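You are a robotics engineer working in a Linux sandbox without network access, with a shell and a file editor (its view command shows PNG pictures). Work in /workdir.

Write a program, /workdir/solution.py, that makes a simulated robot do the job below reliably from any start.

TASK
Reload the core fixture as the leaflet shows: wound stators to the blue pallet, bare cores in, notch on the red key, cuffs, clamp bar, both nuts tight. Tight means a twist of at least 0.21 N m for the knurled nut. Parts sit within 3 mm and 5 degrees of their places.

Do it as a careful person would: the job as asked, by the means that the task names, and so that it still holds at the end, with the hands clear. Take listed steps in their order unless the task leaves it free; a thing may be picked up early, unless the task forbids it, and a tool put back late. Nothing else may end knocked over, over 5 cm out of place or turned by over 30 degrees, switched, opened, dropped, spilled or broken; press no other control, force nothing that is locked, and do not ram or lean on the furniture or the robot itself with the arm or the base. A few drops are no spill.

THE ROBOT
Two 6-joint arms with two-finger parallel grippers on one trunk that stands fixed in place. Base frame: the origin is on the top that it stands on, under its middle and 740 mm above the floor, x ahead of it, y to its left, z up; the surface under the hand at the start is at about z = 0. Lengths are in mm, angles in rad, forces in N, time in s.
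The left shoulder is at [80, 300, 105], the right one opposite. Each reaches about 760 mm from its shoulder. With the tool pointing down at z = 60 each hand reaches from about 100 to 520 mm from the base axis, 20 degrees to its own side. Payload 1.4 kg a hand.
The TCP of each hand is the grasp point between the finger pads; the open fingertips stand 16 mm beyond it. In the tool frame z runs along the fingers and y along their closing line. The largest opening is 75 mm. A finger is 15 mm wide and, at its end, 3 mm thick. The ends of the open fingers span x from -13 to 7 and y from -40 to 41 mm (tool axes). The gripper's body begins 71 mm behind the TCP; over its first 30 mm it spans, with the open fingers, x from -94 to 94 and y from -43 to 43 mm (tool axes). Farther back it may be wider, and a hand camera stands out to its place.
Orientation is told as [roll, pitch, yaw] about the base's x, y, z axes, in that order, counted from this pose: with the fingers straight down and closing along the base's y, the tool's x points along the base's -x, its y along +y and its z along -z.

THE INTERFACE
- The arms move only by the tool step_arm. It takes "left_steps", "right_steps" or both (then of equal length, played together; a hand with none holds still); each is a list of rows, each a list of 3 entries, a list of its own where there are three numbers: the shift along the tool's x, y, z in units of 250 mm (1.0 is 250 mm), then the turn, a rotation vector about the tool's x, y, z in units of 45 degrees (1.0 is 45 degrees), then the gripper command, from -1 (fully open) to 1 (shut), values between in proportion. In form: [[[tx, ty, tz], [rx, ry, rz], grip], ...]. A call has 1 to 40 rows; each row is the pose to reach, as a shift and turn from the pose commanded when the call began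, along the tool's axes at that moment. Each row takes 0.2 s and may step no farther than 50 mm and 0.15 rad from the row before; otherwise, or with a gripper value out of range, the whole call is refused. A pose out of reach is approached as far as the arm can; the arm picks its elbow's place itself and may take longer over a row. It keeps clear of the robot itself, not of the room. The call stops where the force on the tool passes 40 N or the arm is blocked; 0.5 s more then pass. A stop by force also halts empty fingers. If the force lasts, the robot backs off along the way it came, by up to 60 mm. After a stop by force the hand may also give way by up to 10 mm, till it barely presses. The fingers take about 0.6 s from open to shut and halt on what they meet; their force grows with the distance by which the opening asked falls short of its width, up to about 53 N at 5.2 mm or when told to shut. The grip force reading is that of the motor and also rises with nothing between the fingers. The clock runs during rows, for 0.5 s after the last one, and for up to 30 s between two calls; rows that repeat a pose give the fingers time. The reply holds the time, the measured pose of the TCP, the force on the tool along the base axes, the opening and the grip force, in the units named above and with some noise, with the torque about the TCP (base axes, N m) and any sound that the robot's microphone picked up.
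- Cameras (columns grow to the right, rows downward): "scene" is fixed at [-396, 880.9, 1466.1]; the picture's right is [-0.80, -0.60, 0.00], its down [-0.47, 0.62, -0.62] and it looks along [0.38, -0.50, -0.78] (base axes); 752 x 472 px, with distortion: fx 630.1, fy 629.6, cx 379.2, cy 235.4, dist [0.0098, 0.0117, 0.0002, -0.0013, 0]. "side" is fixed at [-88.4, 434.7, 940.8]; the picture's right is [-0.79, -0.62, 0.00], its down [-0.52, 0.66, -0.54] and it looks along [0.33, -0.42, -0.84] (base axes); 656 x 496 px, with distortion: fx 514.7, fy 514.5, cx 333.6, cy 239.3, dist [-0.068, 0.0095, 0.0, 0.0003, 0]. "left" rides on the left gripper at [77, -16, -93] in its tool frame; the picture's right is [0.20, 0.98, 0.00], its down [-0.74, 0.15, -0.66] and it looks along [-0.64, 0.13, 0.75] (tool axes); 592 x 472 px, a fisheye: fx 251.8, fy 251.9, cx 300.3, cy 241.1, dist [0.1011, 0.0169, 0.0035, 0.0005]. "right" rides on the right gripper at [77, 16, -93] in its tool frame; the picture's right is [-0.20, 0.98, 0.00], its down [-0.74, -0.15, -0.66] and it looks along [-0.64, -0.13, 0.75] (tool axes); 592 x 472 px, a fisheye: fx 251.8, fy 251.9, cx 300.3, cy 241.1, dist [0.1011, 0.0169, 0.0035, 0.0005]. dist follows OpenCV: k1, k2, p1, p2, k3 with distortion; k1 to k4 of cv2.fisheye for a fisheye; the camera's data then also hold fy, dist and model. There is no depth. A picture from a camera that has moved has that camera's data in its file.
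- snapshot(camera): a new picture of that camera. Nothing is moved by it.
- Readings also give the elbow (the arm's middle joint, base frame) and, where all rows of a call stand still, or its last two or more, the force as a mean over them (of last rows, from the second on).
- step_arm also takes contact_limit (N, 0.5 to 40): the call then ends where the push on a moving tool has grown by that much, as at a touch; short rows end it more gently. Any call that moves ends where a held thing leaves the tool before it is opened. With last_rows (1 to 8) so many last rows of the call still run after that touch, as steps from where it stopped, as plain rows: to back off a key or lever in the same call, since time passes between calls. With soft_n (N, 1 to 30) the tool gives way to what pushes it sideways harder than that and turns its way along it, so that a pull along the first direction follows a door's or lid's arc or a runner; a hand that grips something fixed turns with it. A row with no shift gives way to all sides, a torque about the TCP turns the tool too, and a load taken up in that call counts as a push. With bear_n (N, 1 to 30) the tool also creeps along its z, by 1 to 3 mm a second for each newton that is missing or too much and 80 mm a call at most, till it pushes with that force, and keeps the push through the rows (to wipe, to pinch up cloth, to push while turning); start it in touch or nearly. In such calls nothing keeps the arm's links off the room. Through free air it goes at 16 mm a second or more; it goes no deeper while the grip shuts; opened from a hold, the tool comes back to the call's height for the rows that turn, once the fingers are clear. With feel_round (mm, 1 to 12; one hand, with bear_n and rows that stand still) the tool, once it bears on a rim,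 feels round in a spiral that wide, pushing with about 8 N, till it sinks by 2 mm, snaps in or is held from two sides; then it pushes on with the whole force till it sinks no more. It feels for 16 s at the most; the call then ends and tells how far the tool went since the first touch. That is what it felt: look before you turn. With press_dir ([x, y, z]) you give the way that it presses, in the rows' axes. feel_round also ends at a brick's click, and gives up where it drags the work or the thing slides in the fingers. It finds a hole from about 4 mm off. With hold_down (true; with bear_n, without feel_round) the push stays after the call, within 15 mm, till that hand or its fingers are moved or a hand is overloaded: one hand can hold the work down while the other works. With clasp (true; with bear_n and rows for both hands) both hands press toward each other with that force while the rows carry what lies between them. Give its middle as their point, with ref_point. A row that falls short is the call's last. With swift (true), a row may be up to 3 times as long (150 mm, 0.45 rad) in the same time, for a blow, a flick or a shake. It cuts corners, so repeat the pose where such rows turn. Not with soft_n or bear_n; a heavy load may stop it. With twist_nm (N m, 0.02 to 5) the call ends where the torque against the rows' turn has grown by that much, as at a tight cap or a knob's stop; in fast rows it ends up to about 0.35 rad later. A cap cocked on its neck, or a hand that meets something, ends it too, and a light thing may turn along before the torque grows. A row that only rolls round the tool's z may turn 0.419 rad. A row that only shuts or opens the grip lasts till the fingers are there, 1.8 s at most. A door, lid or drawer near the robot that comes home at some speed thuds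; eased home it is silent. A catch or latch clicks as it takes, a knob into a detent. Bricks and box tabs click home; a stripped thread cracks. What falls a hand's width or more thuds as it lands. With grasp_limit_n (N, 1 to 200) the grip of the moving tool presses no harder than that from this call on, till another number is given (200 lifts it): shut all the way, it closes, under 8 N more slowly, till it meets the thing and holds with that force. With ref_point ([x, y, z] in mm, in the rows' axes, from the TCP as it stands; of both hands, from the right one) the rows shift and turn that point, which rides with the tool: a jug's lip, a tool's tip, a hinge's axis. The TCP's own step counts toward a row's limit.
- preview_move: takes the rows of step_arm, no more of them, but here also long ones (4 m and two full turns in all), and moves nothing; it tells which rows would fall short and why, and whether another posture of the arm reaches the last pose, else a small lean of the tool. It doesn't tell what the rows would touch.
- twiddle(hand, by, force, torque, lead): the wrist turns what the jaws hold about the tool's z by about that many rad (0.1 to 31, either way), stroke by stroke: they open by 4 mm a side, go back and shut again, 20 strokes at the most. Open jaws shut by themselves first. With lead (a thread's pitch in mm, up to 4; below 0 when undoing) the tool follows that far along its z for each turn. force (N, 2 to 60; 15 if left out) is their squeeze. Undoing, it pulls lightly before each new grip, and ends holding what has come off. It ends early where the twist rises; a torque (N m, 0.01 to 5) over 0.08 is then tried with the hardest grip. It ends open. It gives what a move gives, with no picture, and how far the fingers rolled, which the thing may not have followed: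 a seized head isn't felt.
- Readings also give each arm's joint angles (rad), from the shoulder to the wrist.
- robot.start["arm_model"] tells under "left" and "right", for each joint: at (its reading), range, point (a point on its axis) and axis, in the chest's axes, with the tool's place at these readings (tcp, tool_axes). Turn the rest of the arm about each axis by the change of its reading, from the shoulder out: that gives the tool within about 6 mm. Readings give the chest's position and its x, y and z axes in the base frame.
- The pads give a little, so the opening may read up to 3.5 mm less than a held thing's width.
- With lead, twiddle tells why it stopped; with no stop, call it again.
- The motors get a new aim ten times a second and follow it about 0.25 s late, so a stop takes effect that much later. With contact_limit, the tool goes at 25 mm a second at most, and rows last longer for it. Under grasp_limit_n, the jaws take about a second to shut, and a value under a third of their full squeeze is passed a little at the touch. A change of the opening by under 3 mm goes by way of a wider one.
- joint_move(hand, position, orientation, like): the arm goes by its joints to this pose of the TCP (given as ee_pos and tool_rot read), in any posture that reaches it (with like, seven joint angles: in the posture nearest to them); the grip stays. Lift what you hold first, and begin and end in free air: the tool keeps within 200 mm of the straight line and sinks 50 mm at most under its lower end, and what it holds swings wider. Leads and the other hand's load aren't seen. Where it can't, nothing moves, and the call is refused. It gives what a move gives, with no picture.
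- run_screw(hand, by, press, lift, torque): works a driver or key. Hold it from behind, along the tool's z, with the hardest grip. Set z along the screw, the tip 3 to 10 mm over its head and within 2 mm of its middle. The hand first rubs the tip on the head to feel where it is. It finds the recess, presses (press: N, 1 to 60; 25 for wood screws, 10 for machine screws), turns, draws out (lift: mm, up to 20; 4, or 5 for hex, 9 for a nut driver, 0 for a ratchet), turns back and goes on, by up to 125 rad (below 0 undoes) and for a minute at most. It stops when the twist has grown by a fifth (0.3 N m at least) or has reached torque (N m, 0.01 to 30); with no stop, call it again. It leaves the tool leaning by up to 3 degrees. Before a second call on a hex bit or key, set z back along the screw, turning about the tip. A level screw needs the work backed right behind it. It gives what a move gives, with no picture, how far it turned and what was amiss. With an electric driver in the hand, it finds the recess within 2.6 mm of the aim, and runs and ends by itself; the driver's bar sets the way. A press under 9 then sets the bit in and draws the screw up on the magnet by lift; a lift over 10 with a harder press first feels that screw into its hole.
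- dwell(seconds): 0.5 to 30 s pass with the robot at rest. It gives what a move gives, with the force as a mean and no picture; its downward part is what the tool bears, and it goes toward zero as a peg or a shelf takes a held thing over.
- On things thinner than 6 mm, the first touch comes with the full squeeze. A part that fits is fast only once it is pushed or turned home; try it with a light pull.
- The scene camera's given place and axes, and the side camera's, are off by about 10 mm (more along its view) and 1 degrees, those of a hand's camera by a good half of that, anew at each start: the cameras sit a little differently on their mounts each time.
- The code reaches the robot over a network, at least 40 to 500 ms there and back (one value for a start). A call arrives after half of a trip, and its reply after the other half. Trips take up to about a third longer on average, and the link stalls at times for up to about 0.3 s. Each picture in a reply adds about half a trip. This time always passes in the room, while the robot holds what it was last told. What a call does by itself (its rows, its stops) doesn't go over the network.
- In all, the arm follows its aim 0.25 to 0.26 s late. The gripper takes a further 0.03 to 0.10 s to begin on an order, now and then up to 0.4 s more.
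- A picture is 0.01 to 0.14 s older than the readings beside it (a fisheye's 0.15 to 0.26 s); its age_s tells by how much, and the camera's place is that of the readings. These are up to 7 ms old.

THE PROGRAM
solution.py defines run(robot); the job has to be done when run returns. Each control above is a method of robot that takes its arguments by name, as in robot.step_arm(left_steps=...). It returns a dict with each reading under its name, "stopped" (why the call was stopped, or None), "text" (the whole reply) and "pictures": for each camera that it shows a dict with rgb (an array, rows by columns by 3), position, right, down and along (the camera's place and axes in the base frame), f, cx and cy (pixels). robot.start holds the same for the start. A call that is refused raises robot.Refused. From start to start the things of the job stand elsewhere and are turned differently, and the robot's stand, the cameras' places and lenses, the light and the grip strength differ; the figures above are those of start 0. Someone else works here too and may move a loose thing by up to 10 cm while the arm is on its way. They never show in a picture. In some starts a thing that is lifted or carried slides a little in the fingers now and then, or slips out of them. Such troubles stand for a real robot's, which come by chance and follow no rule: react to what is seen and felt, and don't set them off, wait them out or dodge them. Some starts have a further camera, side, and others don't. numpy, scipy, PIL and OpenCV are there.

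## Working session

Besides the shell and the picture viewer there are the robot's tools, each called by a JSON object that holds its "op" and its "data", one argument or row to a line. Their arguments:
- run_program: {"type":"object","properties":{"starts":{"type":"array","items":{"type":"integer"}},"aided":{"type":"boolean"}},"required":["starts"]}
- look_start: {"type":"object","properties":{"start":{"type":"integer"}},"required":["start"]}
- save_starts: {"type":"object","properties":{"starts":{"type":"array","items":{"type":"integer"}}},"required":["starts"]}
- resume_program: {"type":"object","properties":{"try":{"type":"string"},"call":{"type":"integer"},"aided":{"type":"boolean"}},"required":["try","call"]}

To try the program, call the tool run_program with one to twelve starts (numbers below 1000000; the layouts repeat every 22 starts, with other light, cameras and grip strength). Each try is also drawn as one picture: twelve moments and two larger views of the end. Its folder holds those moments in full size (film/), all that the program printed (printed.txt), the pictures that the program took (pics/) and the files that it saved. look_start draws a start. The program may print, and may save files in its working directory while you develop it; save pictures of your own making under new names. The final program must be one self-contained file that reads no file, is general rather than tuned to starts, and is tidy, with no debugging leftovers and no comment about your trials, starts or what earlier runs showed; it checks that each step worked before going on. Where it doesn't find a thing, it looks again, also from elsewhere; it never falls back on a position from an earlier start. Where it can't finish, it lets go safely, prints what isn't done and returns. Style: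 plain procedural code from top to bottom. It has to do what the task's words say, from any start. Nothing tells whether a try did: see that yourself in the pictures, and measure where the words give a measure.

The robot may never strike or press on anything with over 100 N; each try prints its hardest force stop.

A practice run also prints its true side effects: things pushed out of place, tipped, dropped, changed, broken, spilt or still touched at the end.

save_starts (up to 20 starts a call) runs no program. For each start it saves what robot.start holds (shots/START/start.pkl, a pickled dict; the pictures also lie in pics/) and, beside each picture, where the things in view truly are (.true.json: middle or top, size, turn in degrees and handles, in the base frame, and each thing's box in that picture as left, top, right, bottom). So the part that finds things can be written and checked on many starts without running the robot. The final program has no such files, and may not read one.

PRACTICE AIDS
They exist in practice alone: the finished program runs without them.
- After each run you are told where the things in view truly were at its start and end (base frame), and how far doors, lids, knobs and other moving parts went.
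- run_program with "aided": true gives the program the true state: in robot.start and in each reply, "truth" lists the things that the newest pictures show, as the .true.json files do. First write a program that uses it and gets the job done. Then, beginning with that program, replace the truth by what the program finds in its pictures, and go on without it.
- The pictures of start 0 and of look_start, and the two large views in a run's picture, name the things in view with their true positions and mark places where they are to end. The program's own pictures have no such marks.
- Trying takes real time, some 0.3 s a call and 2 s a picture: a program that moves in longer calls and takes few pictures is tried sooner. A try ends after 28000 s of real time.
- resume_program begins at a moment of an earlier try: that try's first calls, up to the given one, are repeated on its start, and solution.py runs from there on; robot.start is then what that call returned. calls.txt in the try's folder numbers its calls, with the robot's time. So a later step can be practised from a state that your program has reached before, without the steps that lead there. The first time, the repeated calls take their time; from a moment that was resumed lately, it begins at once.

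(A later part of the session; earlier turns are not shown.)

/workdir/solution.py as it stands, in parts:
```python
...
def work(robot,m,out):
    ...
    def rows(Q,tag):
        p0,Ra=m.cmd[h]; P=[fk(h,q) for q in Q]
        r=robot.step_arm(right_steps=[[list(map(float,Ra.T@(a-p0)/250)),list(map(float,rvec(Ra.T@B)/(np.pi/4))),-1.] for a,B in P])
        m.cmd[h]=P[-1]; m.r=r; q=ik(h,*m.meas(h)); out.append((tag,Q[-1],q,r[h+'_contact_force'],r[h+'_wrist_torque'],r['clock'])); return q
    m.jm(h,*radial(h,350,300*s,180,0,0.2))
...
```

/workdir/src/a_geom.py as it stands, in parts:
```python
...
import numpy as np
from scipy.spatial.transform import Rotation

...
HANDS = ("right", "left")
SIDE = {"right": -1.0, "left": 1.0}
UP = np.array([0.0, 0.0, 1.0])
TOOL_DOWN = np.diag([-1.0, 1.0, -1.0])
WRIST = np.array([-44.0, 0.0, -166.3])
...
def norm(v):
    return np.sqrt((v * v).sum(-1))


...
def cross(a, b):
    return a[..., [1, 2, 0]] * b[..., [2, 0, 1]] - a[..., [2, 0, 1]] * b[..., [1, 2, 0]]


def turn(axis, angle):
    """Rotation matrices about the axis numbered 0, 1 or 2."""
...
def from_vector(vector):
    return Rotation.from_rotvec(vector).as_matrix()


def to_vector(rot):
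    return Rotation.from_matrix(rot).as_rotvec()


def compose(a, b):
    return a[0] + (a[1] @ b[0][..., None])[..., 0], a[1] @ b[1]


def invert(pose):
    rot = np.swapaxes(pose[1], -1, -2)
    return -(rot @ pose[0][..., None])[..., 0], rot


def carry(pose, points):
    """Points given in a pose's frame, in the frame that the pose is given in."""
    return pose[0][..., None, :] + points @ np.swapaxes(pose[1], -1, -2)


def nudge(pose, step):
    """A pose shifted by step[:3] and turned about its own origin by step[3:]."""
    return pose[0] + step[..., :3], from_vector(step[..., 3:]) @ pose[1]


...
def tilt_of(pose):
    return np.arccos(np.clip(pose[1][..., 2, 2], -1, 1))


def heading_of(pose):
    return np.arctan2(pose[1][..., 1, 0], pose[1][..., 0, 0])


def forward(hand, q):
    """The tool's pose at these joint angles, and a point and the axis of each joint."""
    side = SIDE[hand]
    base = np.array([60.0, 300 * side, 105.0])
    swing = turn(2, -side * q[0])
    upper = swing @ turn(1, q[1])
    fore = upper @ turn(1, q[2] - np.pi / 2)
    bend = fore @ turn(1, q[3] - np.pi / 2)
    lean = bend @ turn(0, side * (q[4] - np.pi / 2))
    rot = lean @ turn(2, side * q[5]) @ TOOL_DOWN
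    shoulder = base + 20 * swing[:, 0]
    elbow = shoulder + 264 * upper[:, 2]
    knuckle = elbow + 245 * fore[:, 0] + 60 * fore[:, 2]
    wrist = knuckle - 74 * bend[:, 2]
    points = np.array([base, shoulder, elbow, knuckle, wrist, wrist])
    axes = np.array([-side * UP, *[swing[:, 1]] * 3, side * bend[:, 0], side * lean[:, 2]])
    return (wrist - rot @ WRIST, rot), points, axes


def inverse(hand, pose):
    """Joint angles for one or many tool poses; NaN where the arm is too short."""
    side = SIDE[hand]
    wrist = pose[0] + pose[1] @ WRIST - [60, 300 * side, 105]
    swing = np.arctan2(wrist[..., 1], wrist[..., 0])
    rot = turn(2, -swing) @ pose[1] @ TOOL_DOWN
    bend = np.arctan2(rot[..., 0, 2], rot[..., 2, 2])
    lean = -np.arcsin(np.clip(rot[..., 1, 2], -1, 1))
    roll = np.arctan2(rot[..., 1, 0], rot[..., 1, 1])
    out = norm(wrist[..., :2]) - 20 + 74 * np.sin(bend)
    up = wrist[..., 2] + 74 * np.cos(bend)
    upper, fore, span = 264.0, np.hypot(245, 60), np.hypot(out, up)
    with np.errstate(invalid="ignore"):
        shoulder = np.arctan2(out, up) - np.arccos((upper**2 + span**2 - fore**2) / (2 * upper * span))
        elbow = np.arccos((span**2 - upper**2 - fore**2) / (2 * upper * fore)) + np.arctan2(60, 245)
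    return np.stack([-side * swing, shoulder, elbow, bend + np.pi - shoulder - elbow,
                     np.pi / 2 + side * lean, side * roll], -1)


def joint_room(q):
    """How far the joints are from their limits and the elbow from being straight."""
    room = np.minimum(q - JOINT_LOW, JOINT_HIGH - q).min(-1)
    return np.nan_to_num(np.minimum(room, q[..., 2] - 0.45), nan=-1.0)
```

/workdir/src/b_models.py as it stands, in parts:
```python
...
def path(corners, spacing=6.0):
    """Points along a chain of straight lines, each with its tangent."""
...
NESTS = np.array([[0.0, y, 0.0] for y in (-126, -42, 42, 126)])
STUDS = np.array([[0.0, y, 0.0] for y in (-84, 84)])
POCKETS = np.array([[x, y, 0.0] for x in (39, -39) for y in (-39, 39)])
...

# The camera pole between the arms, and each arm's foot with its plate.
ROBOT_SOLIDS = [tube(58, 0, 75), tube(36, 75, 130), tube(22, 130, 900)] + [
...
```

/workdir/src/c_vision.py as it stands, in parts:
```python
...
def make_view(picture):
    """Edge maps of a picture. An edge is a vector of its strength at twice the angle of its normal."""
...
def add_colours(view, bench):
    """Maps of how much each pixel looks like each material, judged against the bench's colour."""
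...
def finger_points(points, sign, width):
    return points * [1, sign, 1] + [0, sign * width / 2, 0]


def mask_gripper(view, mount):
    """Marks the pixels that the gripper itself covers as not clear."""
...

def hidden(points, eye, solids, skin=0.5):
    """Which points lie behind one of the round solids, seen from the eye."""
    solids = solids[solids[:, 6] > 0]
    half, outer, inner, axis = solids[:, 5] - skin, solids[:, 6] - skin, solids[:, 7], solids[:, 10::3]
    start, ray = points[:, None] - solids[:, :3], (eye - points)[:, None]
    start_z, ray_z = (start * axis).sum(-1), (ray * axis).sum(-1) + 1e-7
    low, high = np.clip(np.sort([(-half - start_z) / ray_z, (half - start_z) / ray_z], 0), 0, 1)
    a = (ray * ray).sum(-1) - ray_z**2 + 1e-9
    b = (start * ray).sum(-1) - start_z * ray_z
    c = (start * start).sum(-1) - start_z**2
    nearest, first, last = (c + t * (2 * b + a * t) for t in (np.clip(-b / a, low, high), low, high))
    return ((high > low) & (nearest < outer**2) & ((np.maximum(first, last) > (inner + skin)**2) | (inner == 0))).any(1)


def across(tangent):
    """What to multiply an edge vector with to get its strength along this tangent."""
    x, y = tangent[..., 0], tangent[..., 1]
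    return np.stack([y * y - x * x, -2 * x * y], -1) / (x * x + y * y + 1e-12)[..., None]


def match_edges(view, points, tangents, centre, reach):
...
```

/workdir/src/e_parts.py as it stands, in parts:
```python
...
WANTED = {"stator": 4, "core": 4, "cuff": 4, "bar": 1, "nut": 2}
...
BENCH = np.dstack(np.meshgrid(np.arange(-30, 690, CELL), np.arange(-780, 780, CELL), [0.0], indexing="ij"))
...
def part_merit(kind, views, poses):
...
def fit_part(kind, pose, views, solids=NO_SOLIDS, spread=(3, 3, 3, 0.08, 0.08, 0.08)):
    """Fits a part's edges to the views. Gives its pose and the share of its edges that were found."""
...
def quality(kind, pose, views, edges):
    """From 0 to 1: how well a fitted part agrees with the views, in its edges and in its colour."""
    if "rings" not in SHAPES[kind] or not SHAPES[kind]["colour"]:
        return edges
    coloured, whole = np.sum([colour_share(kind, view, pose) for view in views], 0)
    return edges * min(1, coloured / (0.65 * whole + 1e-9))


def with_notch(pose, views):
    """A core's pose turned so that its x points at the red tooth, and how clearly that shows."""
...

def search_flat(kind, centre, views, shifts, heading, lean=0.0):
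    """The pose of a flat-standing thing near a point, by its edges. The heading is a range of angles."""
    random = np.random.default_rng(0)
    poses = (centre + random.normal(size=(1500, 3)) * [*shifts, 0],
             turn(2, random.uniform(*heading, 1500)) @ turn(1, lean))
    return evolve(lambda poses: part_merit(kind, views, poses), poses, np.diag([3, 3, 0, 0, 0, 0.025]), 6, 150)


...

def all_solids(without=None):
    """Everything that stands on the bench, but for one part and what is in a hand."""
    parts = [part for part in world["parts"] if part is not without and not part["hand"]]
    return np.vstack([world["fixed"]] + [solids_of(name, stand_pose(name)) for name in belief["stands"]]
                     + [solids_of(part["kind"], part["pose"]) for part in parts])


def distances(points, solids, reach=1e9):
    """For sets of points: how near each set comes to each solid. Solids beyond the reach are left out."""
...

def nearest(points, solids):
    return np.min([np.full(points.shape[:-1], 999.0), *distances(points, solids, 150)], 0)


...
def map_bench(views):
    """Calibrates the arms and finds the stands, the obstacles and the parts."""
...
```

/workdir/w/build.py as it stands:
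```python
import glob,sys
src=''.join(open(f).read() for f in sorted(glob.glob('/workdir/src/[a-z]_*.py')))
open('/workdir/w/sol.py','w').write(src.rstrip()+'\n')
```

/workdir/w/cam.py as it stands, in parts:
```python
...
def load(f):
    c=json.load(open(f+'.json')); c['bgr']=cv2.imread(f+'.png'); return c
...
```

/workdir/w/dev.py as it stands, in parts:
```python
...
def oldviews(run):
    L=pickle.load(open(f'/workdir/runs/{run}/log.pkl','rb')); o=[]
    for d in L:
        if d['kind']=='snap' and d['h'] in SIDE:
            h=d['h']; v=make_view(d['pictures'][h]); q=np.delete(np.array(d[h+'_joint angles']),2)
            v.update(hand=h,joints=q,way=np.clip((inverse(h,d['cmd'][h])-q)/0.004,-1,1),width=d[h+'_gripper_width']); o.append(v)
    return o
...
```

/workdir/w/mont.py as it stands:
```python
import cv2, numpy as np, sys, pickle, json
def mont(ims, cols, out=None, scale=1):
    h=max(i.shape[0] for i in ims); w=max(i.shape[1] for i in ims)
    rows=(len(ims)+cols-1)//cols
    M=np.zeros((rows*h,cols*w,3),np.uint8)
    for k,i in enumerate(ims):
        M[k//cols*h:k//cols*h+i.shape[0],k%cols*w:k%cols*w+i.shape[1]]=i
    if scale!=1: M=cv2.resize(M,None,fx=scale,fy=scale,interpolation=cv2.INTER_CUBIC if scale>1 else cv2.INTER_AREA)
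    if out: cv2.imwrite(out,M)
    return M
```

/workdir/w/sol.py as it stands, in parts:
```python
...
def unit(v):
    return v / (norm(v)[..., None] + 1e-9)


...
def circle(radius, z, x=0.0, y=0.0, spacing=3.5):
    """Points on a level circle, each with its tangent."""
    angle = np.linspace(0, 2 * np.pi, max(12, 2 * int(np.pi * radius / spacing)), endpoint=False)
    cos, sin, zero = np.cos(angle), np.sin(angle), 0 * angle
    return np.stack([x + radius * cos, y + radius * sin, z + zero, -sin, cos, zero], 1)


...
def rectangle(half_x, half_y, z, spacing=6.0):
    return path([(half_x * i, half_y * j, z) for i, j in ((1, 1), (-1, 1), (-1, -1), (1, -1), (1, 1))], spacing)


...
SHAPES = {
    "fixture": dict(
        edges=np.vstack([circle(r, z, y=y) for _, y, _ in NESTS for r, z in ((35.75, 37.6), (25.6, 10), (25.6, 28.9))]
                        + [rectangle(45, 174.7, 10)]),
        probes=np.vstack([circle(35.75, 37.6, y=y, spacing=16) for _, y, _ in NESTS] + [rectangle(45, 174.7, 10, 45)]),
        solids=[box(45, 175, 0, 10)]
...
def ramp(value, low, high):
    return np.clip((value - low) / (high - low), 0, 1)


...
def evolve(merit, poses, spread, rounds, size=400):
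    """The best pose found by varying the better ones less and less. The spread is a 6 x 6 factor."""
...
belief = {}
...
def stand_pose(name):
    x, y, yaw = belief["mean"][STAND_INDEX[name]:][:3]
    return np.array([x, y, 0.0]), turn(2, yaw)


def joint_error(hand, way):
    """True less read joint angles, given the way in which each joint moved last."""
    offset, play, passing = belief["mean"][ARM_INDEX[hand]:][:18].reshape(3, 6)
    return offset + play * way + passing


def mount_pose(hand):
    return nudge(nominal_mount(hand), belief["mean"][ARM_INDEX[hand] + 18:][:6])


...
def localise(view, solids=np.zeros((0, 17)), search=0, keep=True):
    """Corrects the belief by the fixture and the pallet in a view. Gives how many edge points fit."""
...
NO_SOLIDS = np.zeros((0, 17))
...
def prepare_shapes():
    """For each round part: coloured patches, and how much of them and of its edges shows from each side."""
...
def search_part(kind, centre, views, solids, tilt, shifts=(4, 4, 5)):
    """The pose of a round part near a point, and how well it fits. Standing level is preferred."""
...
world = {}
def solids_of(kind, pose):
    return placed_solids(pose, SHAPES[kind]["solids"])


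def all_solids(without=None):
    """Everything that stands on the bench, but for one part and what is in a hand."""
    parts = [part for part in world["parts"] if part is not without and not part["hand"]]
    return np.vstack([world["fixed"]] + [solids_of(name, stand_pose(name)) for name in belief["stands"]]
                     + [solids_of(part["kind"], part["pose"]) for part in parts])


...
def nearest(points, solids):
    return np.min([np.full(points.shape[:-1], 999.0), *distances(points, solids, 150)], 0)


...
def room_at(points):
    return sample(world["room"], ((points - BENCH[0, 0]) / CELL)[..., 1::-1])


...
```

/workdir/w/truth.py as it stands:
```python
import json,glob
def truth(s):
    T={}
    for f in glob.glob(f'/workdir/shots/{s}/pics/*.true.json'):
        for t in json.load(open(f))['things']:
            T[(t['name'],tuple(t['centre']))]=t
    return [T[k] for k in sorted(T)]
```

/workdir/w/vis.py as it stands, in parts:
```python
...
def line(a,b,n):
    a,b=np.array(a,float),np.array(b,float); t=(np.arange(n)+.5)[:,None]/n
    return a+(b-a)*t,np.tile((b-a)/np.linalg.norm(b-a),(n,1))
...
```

```bash
cd /workdir; python - <<'E'
import re
p='src/a_geom.py'; s=open(p).read()
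a=s.index('def forward('); b=s.index('def inverse(')
s=s[:a]+'''def forward(hand, q):
    """The tool's pose at one or many sets of joint angles, and a point and the axis of each joint."""
    side = SIDE[hand]
    swing = turn(2, -side * q[..., 0])
    upper = swing @ turn(1, q[..., 1])
    fore = upper @ turn(1, q[..., 2] - np.pi / 2)
    bend = fore @ turn(1, q[..., 3] - np.pi / 2)
    lean = bend @ turn(0, side * (q[..., 4] - np.pi / 2))
    rot = lean @ turn(2, side * q[..., 5]) @ TOOL_DOWN
    base = [60.0, 300 * side, 0] + 105 * swing[..., 2]
    shoulder = base + 20 * swing[..., 0]
    elbow = shoulder + 264 * upper[..., 2]
    knuckle = elbow + 245 * fore[..., 0] + 60 * fore[..., 2]
    wrist = knuckle - 74 * bend[..., 2]
    points = np.stack([base, shoulder, elbow, knuckle, wrist, wrist], -2)
    axes = np.stack([-side * swing[..., 2], *[swing[..., 1]] * 3, side * bend[..., 0], side * lean[..., 2]], -2)
    return (wrist - rot @ WRIST, rot), points, axes


'''+s[b:]
open(p,'w').write(s)
p='src/c_vision.py'; s=open(p).read()
a=s.index('def hidden('); b=s.index('def across(')
s=s[:a]+'''def hidden(points, eye, solids, skin=0.5):
    """Which points lie behind one of the solids, seen from the eye."""
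    boxes, tubes = solids[solids[:, 6] == 0], solids[solids[:, 6] > 0]
    start, ray = (np.einsum("pbi,bij->pbj", vectors - boxes[:, :3], boxes[:, 8:].reshape(-1, 3, 3))
                  for vectors in (points[:, None], eye[None, None]))
    low, high = np.sort([(sign * (boxes[:, 3:6] - skin) - start) / (ray - start + 1e-7) for sign in (1, -1)], 0)
    boxed = (np.maximum(low.max(-1), 0) < np.minimum(high.min(-1), 1)).any(1)
    half, outer, inner, axis = tubes[:, 5] - skin, tubes[:, 6] - skin, tubes[:, 7], tubes[:, 10::3]
    start, ray = points[:, None] - tubes[:, :3], (eye - points)[:, None]
    start_z, ray_z = (start * axis).sum(-1), (ray * axis).sum(-1) + 1e-7
    low, high = np.clip(np.sort([(-half - start_z) / ray_z, (half - start_z) / ray_z], 0), 0, 1)
    a = (ray * ray).sum(-1) - ray_z**2 + 1e-9
    b = (start * ray).sum(-1) - start_z * ray_z
    c = (start * start).sum(-1) - start_z**2
    least, first, last = (c + t * (2 * b + a * t) for t in (np.clip(-b / a, low, high), low, high))
    walled = (np.maximum(first, last) > (inner + skin)**2) | (inner == 0)
    return boxed | ((high > low) & (least < outer**2) & walled).any(1)


'''+s[b:]
open(p,'w').write(s)
E
cat > src/f_motion.py <<'E'
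# ---------------------------------------------------------------- moving the arms

FRICTION = np.array([0.004, 0.016, 0.014, 0.010, 0.012, 0.011])
STIFFNESS = np.array([80, 80, 80, 10, 10, 10]) * 1000.0
TUCKED = np.array([0.0, -0.1, 1.65, 1.3, np.pi / 2, 0.0])
PARKED = TUCKED - [0.8, 0, 0, 0, 0, 0]
arms = {}


def note_readings(reply):
    for hand in HANDS:
        rot = Rotation.from_euler("xyz", reply[hand + "_tool_rot"]).as_matrix() @ TOOL_DOWN
        arms[hand].update(joints=inverse(hand, (np.array(reply[hand + "_ee_pos"]), rot)),
                          width=reply[hand + "_gripper_width"])


def reset_arms(robot):
    """An arm's aim is its commanded joint angles, its way how each joint moved last, from -1 to 1."""
    for hand in HANDS:
        arms[hand] = dict(way=np.zeros(6), opening=75, part=None, hold=None, adrift=True)
    note_readings(robot.start)
    for arm in arms.values():
        arm["aim"] = arm["joints"]


def true_joints(hand):
    return arms[hand]["joints"] + joint_error(hand, arms[hand]["way"])


def tool_pose(hand):
    return forward(hand, true_joints(hand))[0]


def jacobian(hand, q, point):
    """How a point on the tool shifts, and the tool turns, as each joint turns."""
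    _, points, axes = forward(hand, q)
    return np.vstack([cross(axes, point - points).T, axes.T])


def sag(hand, q):
    """What the joints have to be told beyond their place to bear the held part."""
    part = arms[hand]["part"]
    return jacobian(hand, q, forward(hand, q)[0][0])[2] * SHAPES[part["kind"]]["weight"] / STIFFNESS if part else 0 * q


def command(robot, hand, aims, pace=30, **options):
    """Plays joint aims in rows no longer than the pace. Gives the reply, or None if the arm was stopped."""
    arm, rows = arms[hand], []
    for start, end in zip([arm["aim"]] + aims, aims):
        (places, rots), _, _ = forward(hand, np.linspace(start, end, 9))
        swing = norm(to_vector(rots[1:] @ np.swapaxes(rots[:-1], 1, 2))).max()
        rows += list(np.linspace(start, end, 2 + int(8 * max(norm(np.diff(places, axis=0)).max() / pace, swing / 0.14)))[1:])
    rows.append(rows[-1])
    for chunk in np.array_split(rows, 1 + len(rows) // 40):
        shifts, rots = compose(invert(forward(hand, arm["aim"])[0]), forward(hand, chunk)[0])
        steps = [[shift.tolist(), spin.tolist(), float(1 - arm["opening"] / 37.5)]
                 for shift, spin in zip(shifts / 250, to_vector(rots) / (np.pi / 4))]
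        reply = robot.step_arm(**{hand + "_steps": steps}, **options)
        note_readings(reply)
        arm["aim"] = chunk[-1]
        if reply["stopped"] or "out of reach" in reply["text"]:
            arm.update(aim=arm["joints"] + sag(hand, arm["joints"]), adrift=True)
            return None
    return reply


def aims_for(hand, route):
    """Joint aims that make up for the joints' errors, their friction and the load along a route."""
    arm, aims = arms[hand], []
    for start, end in zip([true_joints(hand)] + route, route):
        arm["way"] = np.clip(arm["way"] + (end - start) / 0.004, -1, 1)
        aims.append(end - joint_error(hand, arm["way"]) + FRICTION * arm["way"] + sag(hand, end))
    return aims


def follow(robot, hand, route, pace=30, **options):
    return command(robot, hand, aims_for(hand, route), pace, **options)


def set_opening(robot, hand, opening):
    arms[hand]["opening"] = opening
    command(robot, hand, [arms[hand]["aim"]] * 3)
    return arms[hand]["width"]


def regain_aim(robot, hand):
    """After a stop the commanded pose is known only roughly. This sets it anew, in free air."""
    arm = arms[hand]
    position, rot = forward(hand, arm["aim"])[0]
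    try:
        note_readings(robot.joint_move(hand=hand, position=position.tolist(),
                                       orientation=Rotation.from_matrix(rot @ TOOL_DOWN).as_euler("xyz").tolist()))
        arm["adrift"] = False
    except robot.Refused:
        pass


def lifted(hand, q, height):
    """Joint angles with the tool higher, and leaning outward as far as the arm needs for that."""
    (position, rot), _, axes = forward(hand, q)
    leans = np.arange(0, 0.9, 0.02)[:, None]
    options = np.vstack([inverse(hand, (position + height * UP, from_vector(-leans * axes[1]) @ rot)), q])
    return options[np.argmax(np.minimum(joint_room(options), min(0.06, joint_room(q))))]


def gripper_points(hand, width):
    """Points on the fingers, the gripper's body, the camera and the wrist, in the tool frame."""
    finger = []
    for z in (16, 9, 0, -13, -26, -39, -52):
        back = z - 19
        finger += [(x, np.interp(z, (-52, -13, 16), (24, 7, 2)), z) for x in np.linspace(back, 8, 2 - back // 14)]
        finger.append((back, 0, z))
    body = [(x, y, z) for x, z in ((-94, -58), (-62, -58), (-26, -66), (8, -66), (-94, -101)) for y in (-43, 0, 43)]
    camera = [(x, y - 16 * SIDE[hand], z) for x, z in ((40, -95), (65, -82), (88, -82), (108, -100), (108, -125))
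              for y in (-20, 0, 20)]
    wrist = [circle(42, z, WRIST[0], spacing=99)[::2, :3] for z in (-130, -180, -240)]
    return np.vstack([finger_points(np.array(finger), sign, width) for sign in (1, -1)] + [body, camera] + wrist)


def hull_points(kind):
    """Points on the outside of a part."""
    return np.vstack([(circle(outer, z + sign * half, spacing=16) if outer else rectangle(x, y, z + sign * half, 16))[:, :3]
                      for _, _, z, x, y, half, outer, _ in SHAPES[kind]["solids"] for sign in (1, -1)])


def crowding(hand, route, points, solids):
    """A cost for how near the points on the tool come to things, and the joints to their limits."""
    steps = np.vstack([np.linspace(a, b, 2 + int(abs(b - a) @ [12, 12, 10, 7, 5, 4]))[1:] for a, b in zip(route, route[1:])])
    places = carry(forward(hand, steps)[0], points)
    gaps = np.minimum(nearest(places, solids, 30), places[..., 2] - 25 * (room_at(places) < 15)).min(1)
    return (np.maximum(24 - gaps, 0)**2).sum() / 20 + len(steps) / 5


def travel(robot, hand, goal, opening=None):
    """Takes the arm to these joint angles over whatever is in between."""
    arm, start = arms[hand], true_joints(hand)
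    if arm["adrift"]:
        regain_aim(robot, hand)
    arm["opening"] = arm["opening"] if opening is None else opening
    points, solids = gripper_points(hand, max(arm["width"], arm["opening"])), all_solids()
    if arm["part"]:
        points = np.vstack([points, carry(arm["hold"], hull_points(arm["part"]["kind"]))])
    routes = [[start, goal]]
    for height, tuck in ((30, 0), (60, 0), (95, 0), (40, 0.35), (80, 0.35), (40, 0.7), (80, 0.7), (60, 1)):
        first, last = lifted(hand, start, height), lifted(hand, goal, height)
        inner = [q + tuck * (TUCKED - q) * [0, 1, 1, 1, 1, 0] for q in (first, last)]
        routes.append([start, first, *inner[:2 * bool(tuck)], last, goal])
    return follow(robot, hand, min(routes, key=lambda route: crowding(hand, route, points, solids))[1:])


def park(robot, hand):
    if abs(true_joints(hand)[:4] - PARKED[:4]).max() > 0.15:
        travel(robot, hand, PARKED)


def take_view(robot, hand):
    arm = arms[hand]
    view = make_view(robot.snapshot(camera=hand)["pictures"][hand])
    view.update(hand=hand, joints=arm["joints"], way=arm["way"], width=arm["width"])
    return view


def look(robot, hand):
    """A new view from a hand's camera, which also keeps the arm's calibration true."""
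    arm, view = arms[hand], take_view(robot, hand)
    mask_gripper(view, mount_pose(hand))
    add_colours(view, world[hand])
    held = solids_of(arm["part"]["kind"], compose(tool_pose(hand), arm["hold"])) if arm["part"] else NO_SOLIDS
    view["hits"] = localise(view, np.vstack([held] + [solids_of(part["kind"], part["pose"])
                                                      for part in world["parts"] if not part["hand"]]))
    for part in world["parts"]:
        if part["seat"]:
            part["pose"] = seat_pose(part["seat"])
    return view


# The survey's tool poses for the right arm: bearing and distance from its foot, height, roll, sideways lean.
SURVEY = [(-0.5, 270, 200, -1.9, 0.4), (0.0, 350, 230, -1.9, 0.4), (0.55, 300, 210, -1.9, 0.4), (1.0, 270, 200, -1.9, 0.4),
          (1.1, 250, 200, 1.9, -0.4), (0.5, 330, 230, 1.9, -0.4), (-0.15, 370, 230, 1.9, -0.4), (-0.7, 330, 230, 1.9, -0.4)]


def survey(robot):
    """Views of the whole bench from high up, by one arm after the other."""
    views = []
    for hand in HANDS:
        mirror = -SIDE[hand]
        arms[hand]["opening"] = 75
        follow(robot, hand, [lifted(hand, true_joints(hand), 70)])
        regain_aim(robot, hand)
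        follow(robot, hand, [PARKED])
    for hand in HANDS:
        mirror = -SIDE[hand]
        for bearing, distance, height, roll, lean in SURVEY:
            swing = turn(2, mirror * bearing)
            pose = (swing @ [distance, 0, height] + [60, -300 * mirror, 0],
                    swing @ turn(1, -0.3) @ turn(0, mirror * lean) @ turn(2, mirror * roll) @ TOOL_DOWN)
            follow(robot, hand, [inverse(hand, pose)], 40)
            views.append(take_view(robot, hand))
        follow(robot, hand, [PARKED], 40)
    return views


E
cd w; cat > t11.py <<'E'
from dev import *
for h in HANDS:
    print(forward(h,TUCKED)[0],forward(h,PARKED)[0][0],joint_room(PARKED),len(gripper_points(h,70)))
E
python t11.py
```

```text
(array([ 324.28, -300.  ,  189.96]), array([[-0.96,  0.  ,  0.29],
       [ 0.  ,  1.  ,  0.  ],
       [-0.29,  0.  , -0.96]])) [ 244.13 -489.58  189.96] 0.23499999999999988 134
(array([324.28, 300.  , 189.96]), array([[-0.96,  0.  ,  0.29],
       [ 0.  ,  1.  ,  0.  ],
       [-0.29,  0.  , -0.96]])) [244.13 489.58 189.96] 0.23499999999999988 134
```

```bash
cd /workdir; python - <<'E'
p='src/b_models.py'; s=open(p).read()
a=s.index('# The camera pole')
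s=s[:a]+'''# For each kind of part: the height of the grip on it, its width there, the fingers' opening for it,
# its weight, in how many of 36 turns it looks alike, how deep it enters its seat, and its seats.
for name, row in {"stator": (5, 56, 70, 2.5, 36, 8, "pallet", POCKETS + 32.5 * UP),
                  "core": (5, 56, 70, 2.5, 1, 8, "fixture", NESTS + 42.5 * UP),
                  "cuff": (6.5, 52, 66, 0.2, 36, 7, "fixture", NESTS + 56.5 * UP),
                  "bar": (20, 19, 40, 2.0, 2, 17, "fixture", np.array([65 * UP])),
                  "nut": (6, 28, 44, 0.4, 36, 0, "fixture", STUDS + 90 * UP)}.items():
    SHAPES[name].update(zip(("grip", "width", "opening", "weight", "alike", "entry", "stand", "seats"), row))

'''+s[a:]
open(p,'w').write(s)
p='src/e_parts.py'; s=open(p).read()
s=s.replace('''def nearest(points, solids):
    return np.min([np.full(points.shape[:-1], 999.0), *distances(points, solids, 150)], 0)
''','''def nearest(points, solids, reach=150):
    least = np.full(points.shape[:-1], reach, np.float32)
    for gaps in distances(points, solids, reach):
        np.minimum(least, gaps, out=least)
    return least
''')
s=s.replace('''def all_solids(without=None):''','''def seat_pose(seat):
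    kind, number = seat
    return compose(stand_pose(SHAPES[kind]["stand"]), (SHAPES[kind]["seats"][number], np.eye(3)))


def all_solids(without=None):''')
s=s.replace('''def search_flat(''','''def track_part(kind, pose, views, solids, spread):
    """The pose of a part near where it is thought to be, and how well it fits."""
    spread = np.array(spread, float)

    def merit(poses):
        off = np.hstack([poses[0] - pose[0], to_vector(poses[1] @ pose[1].T)]) / spread
        return part_merit(kind, views, poses) - 0.4 * (off * off).sum(1)

    steps = np.random.default_rng(0).normal(size=(600, 6)) * spread
    found, _ = evolve(merit, nudge(pose, steps), np.diag(spread / 2), 6, 150)
    found, edges = fit_part(kind, found, views, solids, spread)
    if kind == "core":
        found, _ = with_notch(found, views)
    elif kind != "bar":
        found = found[0], found[1] @ turn(2, heading_of(compose(invert(found), pose)))
    return found, quality(kind, found, views, edges)


def search_flat(''')
open(p,'w').write(s)
E
cat > src/g_plan.py <<'E'
# ---------------------------------------------------------------- planning

PAD = np.array([0.0, 0.0, 10.0])
YAWS = np.arange(36) * np.pi / 18
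PITCHES = np.arange(-12, 13) * 0.1
HANDOVER_COST = 14
COST_LIMIT = 70


def grasps(kind):
    """The tool's poses in a part's frame, by yaw about the part's axis and pitch about the closing line."""
    rot = turn(2, YAWS)[:, None] @ turn(1, PITCHES) @ TOOL_DOWN
    return SHAPES[kind]["grip"] * UP - rot @ PAD, rot


def closeness(places, solids, margins=0.0):
    """A cost that grows steeply as sets of points come near solids, the bench or unknown clutter."""
    gaps = [(gap - margins).min(-1) for gap in distances(places, solids, 25)]
    clutter = (ramp(-room_at(places), -14, -4) * ramp(-places[..., 2], -50, -25)).max(-1)
    return np.exp(np.minimum(4 - np.array(gaps + [99 + clutter]), 30) / 2.5).sum(0) + 4 * clutter


def grasp_costs(hand, kind, pose, solids):
    """How hard it is to have the open gripper round a part at this pose, for each grasp."""
    tools, points = compose(pose, grasps(kind)), gripper_points(hand, SHAPES[kind]["opening"])
    margins, room = 7 * ramp(-points[:, 2], 0, 60), joint_room(inverse(hand, tools))
    floor = (carry(tools, points)[..., 2] - margins).min(-1)
    costs, usable = np.full(room.shape, np.inf), (room > 0.05) & (floor > 0)
    if usable.any():
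        costs[usable] = closeness(carry((tools[0][usable], tools[1][usable]), points), solids, margins)
    return costs + np.exp(np.minimum(4 - floor, 30) / 2.5) + 3 * ramp(-room, -0.3, -0.05)**2 + 4 * (1 + tools[1][..., 2, 2])


def turned(costs):
    """Grasp costs for each turn of the part about the vertical."""
    return costs[(np.arange(36)[:, None] + np.arange(36)) % 36]


def seat_costs(hand, seat, part):
    """Grasp costs at a seat, for each turn of the part that fits it."""
    kind, pose = seat[0], seat_pose(seat)
    loose = [carry(other["pose"], hull_points(other["kind"])) for other in world["parts"]
             if not other["seat"] and other is not part]
    blocked = loose and nearest(np.vstack(loose), solids_of(kind, pose), 10).min() < 0
    costs = turned(grasp_costs(hand, kind, pose, all_solids(part))) + 6 * PITCHES**2 + 99 * bool(blocked)
    costs[np.arange(36) % (36 // SHAPES[kind]["alike"]) > 0] = np.inf
    costs[..., (abs(PITCHES) > 0.01) & (kind == "nut")] = np.inf
    return costs


def free_spots(part, target):
    """Roomy points of the bench, the ones on the way from the part to the target first."""
    points, found = BENCH[65:250:5, 140:640:5].reshape(-1, 3), []
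    room = np.minimum(nearest(points + 8 * UP, all_solids(part)), room_at(points))
    merit = np.minimum(room, 95) - 0.08 * (norm(points - part["pose"][0]) + norm(points - target))
    merit[room < SHAPES[part["kind"]]["width"] / 2 + 16] = -np.inf
    while len(found) < 12 and merit.max() > -np.inf:
        found.append(points[merit.argmax()])
        merit[norm(points - found[-1]) < 65] = -np.inf
    return found


def resting(kind, pose):
    """A pose moved up or down till the part just stands on the bench."""
    return pose[0] - carry(pose, hull_points(kind))[:, 2].min() * UP, pose[1]


def make_plan(part, hand, yaw, pitch, goal, seat, cost):
    position, rot = grasps(part["kind"])
    return dict(part=part, hand=hand, hold=invert((position[yaw, pitch], rot[yaw, pitch])), goal=goal, seat=seat, cost=cost)


def direct_plan(part, picks, seat, places):
    """The best way to take a part straight to a seat."""
    costs = np.array([picks[hand] + places[hand] for hand in HANDS])
    side, spin, yaw, pitch = np.unravel_index(costs.argmin(), costs.shape)
    goal = compose(seat_pose(seat), (np.zeros(3), turn(2, YAWS[spin])))
    return make_plan(part, HANDS[side], yaw, pitch, goal, seat, costs.min())


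def indirect_plan(part, picks, target, onward):
    """The best way to stand a part on a free spot, given the grasp costs for its way on from there."""
    kind, solids, best = part["kind"], all_solids(part), dict(cost=np.inf)
    leans = PITCHES[:, None] - PITCHES
    lean_costs = np.where(abs(leans) < 0.45, 40 * leans**2, np.inf)
    for spot in free_spots(part, target):
        pose = spot + SHAPES[kind]["rest"] * UP, np.eye(3)
        there = {hand: turned(grasp_costs(hand, kind, pose, solids)) for hand in HANDS}
        later = closeness(carry((pose[0], turn(2, YAWS)), hull_points(kind)), solids, 5) + HANDOVER_COST
        if onward:
            later = later + np.min([(there[hand] + onward[hand]).min((1, 2)) for hand in HANDS], 0)
        for hand in HANDS:
            costs = (picks[hand][:, :, None] + lean_costs) + (there[hand] + later[:, None, None])[:, :, None]
            if costs.min() < best["cost"]:
                spin, yaw, pitch, final = np.unravel_index(costs.argmin(), costs.shape)
                rot = turn(2, YAWS[spin] + YAWS[yaw]) @ turn(1, PITCHES[final] - PITCHES[pitch]) @ turn(2, -YAWS[yaw])
                best = make_plan(part, hand, yaw, pitch, resting(kind, (spot, rot)), None, costs.min())
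    return best


def pick_costs(part, settled=None):
    """Grasp costs for a part where it lies. A settled hand would rather stay as it is turned."""
    kind, solids = part["kind"], all_solids(part)
    swept = closeness(carry(part["pose"], hull_points(kind))[None] + 25 * UP, solids, -6)[0]
    costs = {hand: grasp_costs(hand, kind, part["pose"], solids) + min(swept, 30) for hand in HANDS}
    if settled:
        likeness = (compose(part["pose"], grasps(kind))[1] * tool_pose(settled)[1]).sum((-1, -2))
        costs[settled] = costs[settled] - 5 * ramp(likeness, 2.5, 3)
    return costs


def free_seats(kind):
    taken = [part["seat"] for part in world["parts"]]
    return [(kind, number) for number in range(WANTED[kind]) if (kind, number) not in taken]


def plan_part(part, seats, settled=None):
    """The best next move for a part on its way to one of the seats."""
    picks = pick_costs(part, settled)
    places = [{hand: seat_costs(hand, seat, part) for hand in HANDS} for seat in seats]
    best = min((direct_plan(part, picks, *pair) for pair in zip(seats, places)), key=lambda plan: plan["cost"])
    if best["cost"] > HANDOVER_COST + 8 + min(costs.min() for costs in picks.values()):
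        onward = {hand: np.min([place[hand] for place in places], (0, 1)) for hand in HANDS}
        best = min(best, indirect_plan(part, picks, seat_pose(seats[0])[0], onward), key=lambda plan: plan["cost"])
    return best


def choose_move(kind):
    """Pairs the loose parts of a kind with the free seats, and gives the pair that is easiest now."""
    parts, seats = [part for part in world["parts"] if part["kind"] == kind and not part["seat"]], free_seats(kind)
    costs = np.zeros((len(parts), len(seats)))
    for row, part in enumerate(parts):
        picks = pick_costs(part)
        least = min(min(pick.min() for pick in picks.values()), COST_LIMIT)
        for column, seat in enumerate(seats):
            places = {hand: seat_costs(hand, seat, part) for hand in HANDS}
            detour = least + HANDOVER_COST + 8 + min(min(place.min() for place in places.values()), COST_LIMIT)
            costs[row, column] = min(direct_plan(part, picks, seat, places)["cost"], detour) + 10 * part.get("misses", 0)
    row, column = min(zip(*linear_sum_assignment(costs)), key=lambda pair: costs[pair])
    return parts[row], seats[column]


E
sed -i 's/^from scipy.spatial.transform import Rotation/from scipy.optimize import linear_sum_assignment\nfrom scipy.spatial.transform import Rotation/' src/a_geom.py
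cd w; cat > t12.py <<'E'
from dev import *
import os
for s in (112,115,117,118,124,125,126,129):
    f=f'map{s}.pkl'
    if not os.path.exists(f):
        V=oldviews(f'007_start{s}'); map_bench(V); pickle.dump((belief,world),open(f,'wb'))
    b,w=pickle.load(open(f,'rb')); belief.update(b); world.update(w); print('==',s,s%22)
    for kind in WANTED:
        for it in range(10):
            if not free_seats(kind) or not [p for p in world['parts'] if p['kind']==kind and not p['seat']]: break
            t0=time.time(); part,seat=choose_move(kind); pl=plan_part(part,[seat])
            if pl['cost']>COST_LIMIT: print(' ',kind,part['pose'][0].round(),'t%.1f'%tilt_of(part['pose']),'NONE %.0f'%pl['cost']); part['seat']=seat; continue
            print(' ',kind,part['pose'][0].round(),'t%.1f'%tilt_of(part['pose']),pl['hand'][0],'th%.1f'%np.arccos(-pl['hold'][1][2,2].clip(-1,1)),pl['seat'] and pl['seat'][1],'' if pl['seat'] else (pl['goal'][0].round(),'%.1f'%tilt_of(pl['goal'])),'c%.0f'%pl['cost'],'%.1fs'%(time.time()-t0)) if pl['cost']>12 else 0
            part['seat']=pl['seat']; part['pose']=pl['goal'] if tilt_of(pl['goal'])<.01 else (np.r_[pl['goal'][0][:2],SHAPES[kind]['rest']],np.eye(3))
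E
python t12.py
```

```text
== 112 2
  stator [327.  -6.  27.] t1.5 l th0.9 None (array([120.,  50.,  28.]), '0.2') c27 1.4s
== 115 5
== 117 7
  stator [ 388. -123.   27.] t1.6 r th0.9 0  c18 0.4s
== 118 8
  nut [215. 753.   8.] t0.9 l th1.0 None (array([460., 490.,  10.]), '0.2') c24 1.8s
== 124 14
== 125 15
  stator [129. 159.  27.] t1.6 l th1.1 None (array([ 140., -170.,   28.]), '0.2') c24 2.1s
  nut [249. 695.   8.] t1.1 l th1.0 None (array([ 450., -150.,   10.]), '0.2') c26 1.9s
== 126 16
== 129 19
  nut [ 354. -230.    8.] t0.0 r th0.0 None (array([ 100., -120.,    9.]), '0.0') c19 2.7s
```

```bash
cd /workdir; python - <<'E'
p='src/f_motion.py'; s=open(p).read()
s=s.replace('''    leans = np.arange(0, 0.9, 0.02)[:, None]
    options = np.vstack([inverse(hand, (position + height * UP, from_vector(-leans * axes[1]) @ rot)), q])
''','''    leans, upward = np.arange(0, 0.9, 0.02)[:, None], unit(UP - rot[2, 1] * rot[:, 1])
    options = np.vstack([inverse(hand, (position + height * upward, from_vector(-leans * axes[1]) @ rot)), q])
''')
s=s.replace('''        mirror = -SIDE[hand]
        arms[hand]["opening"] = 75
''','''        arms[hand]["opening"] = 75
''')
s=s.replace('''def set_opening(''','''def wrist_step(hand, hold, goal):
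    """The turns of the shoulder and the wrist that bring a held thing to a goal's place and heading."""
    now = compose(tool_pose(hand), hold)
    error = np.r_[goal[0] - now[0], 100 * to_vector(goal[1] @ now[1].T)[2]]
    gains = jacobian(hand, true_joints(hand), now[0])[[0, 1, 2, 5]] * [0, 1, 0, 1, 1, 1] * [[1], [1], [1], [100]]
    return np.linalg.solve(gains.T @ gains + 100 * np.eye(6), gains.T @ error)


def jog_aim(hand, step, extra=0.0):
    """An aim that turns some joints by a step and leaves the others to their friction."""
    arm = arms[hand]
    arm["way"] = np.clip(arm["way"] + step / 0.004, -1, 1)
    return arm["joints"] + step + np.sign(step) * (FRICTION + extra) + sag(hand, arm["joints"])


def steer(robot, hand, hold, goal, least):
    """Corrects what is left after a move. The light joints do it, each if it is off by more than its least."""
    extra = np.zeros(6)
    for _ in range(5):
        step, before = wrist_step(hand, hold, goal), arms[hand]["joints"]
        step[abs(step) < least] = 0
        if not step.any():
            return True
        if not command(robot, hand, [jog_aim(hand, step, extra - 0.002)]):
            return False
        extra = (extra + 0.002) * (abs(arms[hand]["joints"] - before) < 0.3 * abs(step))
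    return True


def set_opening(''')
open(p,'w').write(s)
E
cat > src/h_task.py <<'E'
# ---------------------------------------------------------------- picking and placing

HOVER = 50
GRIP_LEAST = np.array([9, 0.008, 9, 0.008, 0.012, 0.06])
SEAT_LEAST = np.array([9, 9, 9, 0.0025, 0.0035, 0.006])


def forget(part):
    world["parts"] = [other for other in world["parts"] if other is not part]


def joints_for(hand, pose, hold):
    return inverse(hand, compose(pose, invert(hold)))


def find_again(part, view):
    """Updates a part's pose from a close view. False if the part isn't there."""
    kind, solids = part["kind"], all_solids(part)
    spread = (4, 4, 2, 0.015, 0.015, 0.04) if kind == "bar" else (4, 4, 3, 0.1, 0.1, 0.1)
    pose, score = track_part(kind, part["pose"], [view], solids, spread)
    if score < 0.6 and kind != "bar":
        wider = search_part(kind, part["pose"][0], [view], solids, 1.6 if kind == "stator" else 0.7, (8, 8, 6))
        pose, score = wider if wider[1] > score + 0.05 else (pose, score)
    part.update(pose=pose if score > 0.35 else part["pose"], score=score)
    return score > 0.35


def approach(robot, part, seat):
    """Brings a hand over a part and looks at it from there. Gives the plan for it, or None."""
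    settled = None
    for _ in range(4):
        plan = plan_part(part, [seat], settled)
        if plan["cost"] > COST_LIMIT:
            return None
        hand = plan["hand"]
        hover = lifted(hand, joints_for(hand, part["pose"], plan["hold"]), HOVER)
        if hand == settled and abs(hover - true_joints(hand)) @ [350, 350, 300, 100, 70, 50] < 50:
            return plan
        park(robot, HANDS[1 - HANDS.index(hand)])
        travel(robot, hand, hover, SHAPES[part["kind"]]["opening"])
        if not find_again(part, look(robot, hand)):
            forget(part)
            return None
        settled = hand
    return None


def rise(robot, hand, height=HOVER):
    q = true_joints(hand)
    return follow(robot, hand, [lifted(hand, q, share * height) for share in (0.3, 0.6, 1)], 12)


def holding(hand):
    return abs(arms[hand]["width"] + 1.5 - SHAPES[arms[hand]["part"]["kind"]]["width"]) < 5


def let_go(robot, hand):
    """Opens the fingers and lifts them clear."""
    arm, part = arms[hand], arms[hand]["part"]
    part.update(hand=None, pose=compose(tool_pose(hand), arm["hold"]))
    arm["part"] = None
    set_opening(robot, hand, SHAPES[part["kind"]]["opening"])
    rise(robot, hand)


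def pick(robot, plan):
    """Grips a part from the hover and lifts it. False if it isn't in the hand then."""
    hand, part, hold = plan["hand"], plan["part"], plan["hold"]
    q = joints_for(hand, part["pose"], hold)
    follow(robot, hand, [lifted(hand, q, HOVER - 8)])
    if not (follow(robot, hand, [lifted(hand, q, height) for height in (28, 14, 0)], 10)
            and steer(robot, hand, hold, part["pose"], GRIP_LEAST)):
        rise(robot, hand)
        return False
    set_opening(robot, hand, 0)
    part["hand"] = hand
    arms[hand].update(part=part, hold=hold)
    if not (holding(hand) and rise(robot, hand, 40) and holding(hand)):
        let_go(robot, hand)
        return False
    return True


def measure_hold(robot, hand):
    """Looks at the held part and at what is under it. Updates how it sits in the hand; False if not seen."""
    arm, view = arms[hand], look(robot, hand)
    kind, inside = arm["part"]["kind"], dict(view, pose=mount_pose(hand), clear=view["lit"])
    hold, score = track_part(kind, arm["hold"], [inside], NO_SOLIDS, (3, 1.5, 3, 0.03, 0.08, 0.05))
    arm["part"]["score"] = score
    if score > 0.3:
        arm["hold"] = hold
    return score > 0.3


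def place(robot, plan):
    """Carries the held part to its goal and sets it down there."""
    hand, seat, arm = plan["hand"], plan["seat"], arms[plan["hand"]]
    part, entry = plan["part"], SHAPES[plan["part"]["kind"]]["entry"] if seat else 0
    spin = compose(invert(seat_pose(seat)), plan["goal"]) if seat else None

    def goal(height=0):
        pose = compose(seat_pose(seat), spin) if seat else plan["goal"]
        return pose[0] + height * UP, pose[1]

    def joints(height):
        return lifted(hand, joints_for(hand, goal(), arm["hold"]), height)

    travel(robot, hand, joints(entry + 32))
    measure_hold(robot, hand)
    follow(robot, hand, [joints(entry + 18), joints(entry + 6)], 8)
    if seat:
        measure_hold(robot, hand)
        steer(robot, hand, arm["hold"], goal(entry), SEAT_LEAST)
        step = wrist_step(hand, arm["hold"], goal(entry - 2)) * [0, 1, 0, 0, 0, 0]
        command(robot, hand, [jog_aim(hand, step)], 4)
    follow(robot, hand, [joints(-3)], 4)
    if part["kind"] == "nut" and seat:
        return
    let_go(robot, hand)
    part["pose"] = goal() if seat else (np.r_[goal()[0][:2], SHAPES[part["kind"]]["rest"]], goal()[1] if tilt_of(goal()) < 0.01 else np.eye(3))
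    if seat and find_again(part, look(robot, hand)):
        part["seat"] = seat


def fill_seats(robot, kind):
    for _ in range(3 * WANTED[kind] + 2):
        if not free_seats(kind):
            return True
        if not any(part["kind"] == kind and not part["seat"] for part in world["parts"]):
            return False
        part, seat = choose_move(kind)
        plan = approach(robot, part, seat)
        if plan and pick(robot, plan):
            place(robot, plan)
            if kind == "nut" and plan["seat"]:
                return False
        else:
            part["misses"] = part.get("misses", 0) + 1
    return not free_seats(kind)


def run(robot):
    prepare_shapes()
    reset_arms(robot)
    if not map_bench(survey(robot)):
        print("Not done: the fixture or the pallet was not found.")
        return
    for kind in WANTED:
        if not fill_seats(robot, kind):
            print("Not done:", kind)
E
cat > w/wrap.py <<'E'
"""dev wrapper: logs calls, views and states of sol.py"""
import pickle, time, traceback, copy, numpy as np, cv2
np.set_printoptions(precision=1,suppress=True,linewidth=200)
cv2.setNumThreads(1)
class Log:
    def __init__(s,robot,sol,n0=0):
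        s.robot,s.sol,s.n=robot,sol,n0; s.start=robot.start; s.Refused=robot.Refused; s.f=open('log.pk','wb'); s.t=open('trace.txt','w'); s.t0=time.time(); s.depth=0
    def put(s,*a): pickle.dump(a,s.f); s.f.flush()
    def say(s,*a): print('[%d]'%s.n,*a,file=s.t,flush=True)
    def __getattr__(s,name):
        def call(**k):
            try: r=getattr(s.robot,name)(**k)
            except s.Refused as e: s.say('REFUSED',name,e); s.put('refused',s.n,name,k,str(e)); raise
            s.n+=1; d={a:b for a,b in r.items() if a not in('pictures','truth')}
            if name=='snapshot': d['pictures']={c:dict(p,rgb=np.array(p['rgb'])) for c,p in r['pictures'].items()}
            s.put('call',s.n,name,k,d)
            if r.get('stopped'): s.say('STOPPED',name,r['stopped'])
            extra=[l for l in r['text'].split('\n') if not l.startswith(('left','right','clock','chest')) and name!='snapshot']
            if extra: s.say(name,' | '.join(extra)[:400])
            return r
        return call
def instrument(L):
    S=L.sol
    def state(room=False): return dict(belief=S.belief,arms=S.arms,world={k:v for k,v in S.world.items() if room or k!='room'})
    def hook(name,after=None,before=None):
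        f=getattr(S,name)
        def g(*a,**k):
            b=before(*a,**k) if before else None
            r=f(*a,**k)
            if after: after(r,b,*a,**k)
            return r
        setattr(S,name,g)
    def P(p): return '%s t%.0f y%.0f'%(p[0],np.degrees(S.tilt_of(p)),np.degrees(S.heading_of(p)))
    def rel(hand):
        a=S.arms[hand]; g=L.plan; now=S.compose(S.tool_pose(hand),a['hold']); goal=g['goal']
        if g['seat']: goal=(S.seat_pose(g['seat'])[0],goal[1])
        return '%s r%s'%(now[0]-goal[0],np.degrees(S.to_vector(now[1]@goal[1].T)))
    def a_cmd(r,b,robot,hand,aims,*a,**k):
        arm=S.arms[hand]; L.put('cmd',L.n,hand,b,aims,arm['joints'],arm['way'],arm['part'] and arm['part']['kind'],r is not None)
        if arm['part'] and getattr(L,'placing',0) and r: L.say('   move',rel(hand),'F',np.array(r.get(hand+'_mean force',r[hand+'_contact_force'])),'w%.1f'%arm['width'])
    hook('command',a_cmd,lambda robot,hand,*a,**k:(S.arms[hand]['aim'],S.arms[hand]['joints']))
    def a_look(v,b,robot,hand): L.view=v; L.put('look',L.n,hand,{k:v[k] for k in('hand','joints','way','width','pose','tool','fit')},state())
    hook('look',a_look)
    def a_map(r,b,views):
        L.put('map',L.n,[{k:v[k] for k in('hand','joints','way','width')} for v in views],state(True))
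        L.say('map',r,'%.0fs'%(time.time()-L.t0),'; '.join('%s%s%.2f'%(p['kind'],p['pose'][0].round(),p['score']) for p in S.world.get('parts',[])))
    hook('map_bench',a_map)
    hook('choose_move',None,lambda kind:L.put('state',L.n,kind,state()))
    def a_plan(r,b,part,*a,**k): L.plan=r; L.say('plan',part['kind'],P(part['pose']),r.get('hand'),'c%.0f'%r['cost'],'seat',r.get('seat'),'th%.1f'%np.arccos(-r['hold'][1][2,2].clip(-1,1)) if 'hold' in r else '','' if r.get('seat',1) else P(r['goal']))
    hook('plan_part',a_plan)
    def a_find(r,b,part,view,*a,**k):
        L.put('fit',L.n,part['kind'],part['pose'],part['score'],False); L.say(' find',r,'s%.2f'%part['score'],'d',part['pose'][0]-b[0],'r',np.degrees(S.to_vector(part['pose'][1]@b[1].T)),'t%.0f'%np.degrees(S.tilt_of(part['pose'])),'loc%s'%np.round(view['fit']))
    hook('find_again',a_find,lambda part,*a,**k:part['pose'])
    def a_hold(r,b,robot,hand,*a,**k):
        arm=S.arms[hand]; h=arm['hold']; n=L.plan['hold']; L.put('fit',L.n,arm['part']['kind'],h,arm['part']['score'],True)
        L.say(' hold',r,'s%.2f'%arm['part']['score'],'d',h[0]-n[0],'r',np.degrees(S.to_vector(h[1]@n[1].T)),'loc%s'%np.round(L.view['fit']),'now',rel(hand))
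    hook('measure_hold',a_hold)
    def b_open(robot,hand,o):
        if o==0:
            g=L.plan; now=S.compose(S.invert(S.tool_pose(hand)),g['part']['pose']); L.say(' shut at',now[0]-g['hold'][0])
    hook('set_opening',lambda r,b,robot,hand,o:L.say(' width %.1f'%r) if o==0 else 0,b_open)
    hook('pick',lambda r,b,*a:0 if r else L.say('PICK FAILED'))
    def pl(v): L.placing=v
    hook('place',lambda *a:pl(0),lambda *a:pl(1))
def records(run):
    f=open(f'/workdir/runs/{run}/log.pk','rb')
    while True:
        try: yield pickle.load(f)
        except EOFError: return
def restore(S,run,n):
    room=None
    for r in records(run):
        if r[0]=='map': room=r[3]['world']['room']
        if r[0] in('state','look') and r[1]==n: st=r[-1]
    S.prepare_shapes(); S.belief.update(st['belief']); S.arms.update(st['arms']); S.world.update(st['world'])
    if room is not None: S.world['room']=room
def guarded(robot,sol,work,n0=0):
    L=Log(robot,sol,n0); instrument(L)
    try: work(L)
    except Exception: L.say(traceback.format_exc()); print('EXC',traceback.format_exc()[-300:])
    L.put('state',L.n,'end',dict(belief=sol.belief,arms=sol.arms,world={k:v for k,v in sol.world.items() if k!='room'})); L.say('end %.0fs real %.0fs cpu'%(time.time()-L.t0,time.process_time()))
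E
cat > w/devsol.py <<'E'
import os, sys, shutil
os.environ['OPENBLAS_NUM_THREADS']='1'
sys.path.insert(0,'/workdir/w')
import sol, wrap
def run(robot):
    shutil.copy('/workdir/w/sol.py','sol_used.txt')
    wrap.guarded(robot,sol,sol.run)
E
cp w/devsol.py solution.py; cd w; python build.py; python -c "import sol"
```

```text
(no output)
```

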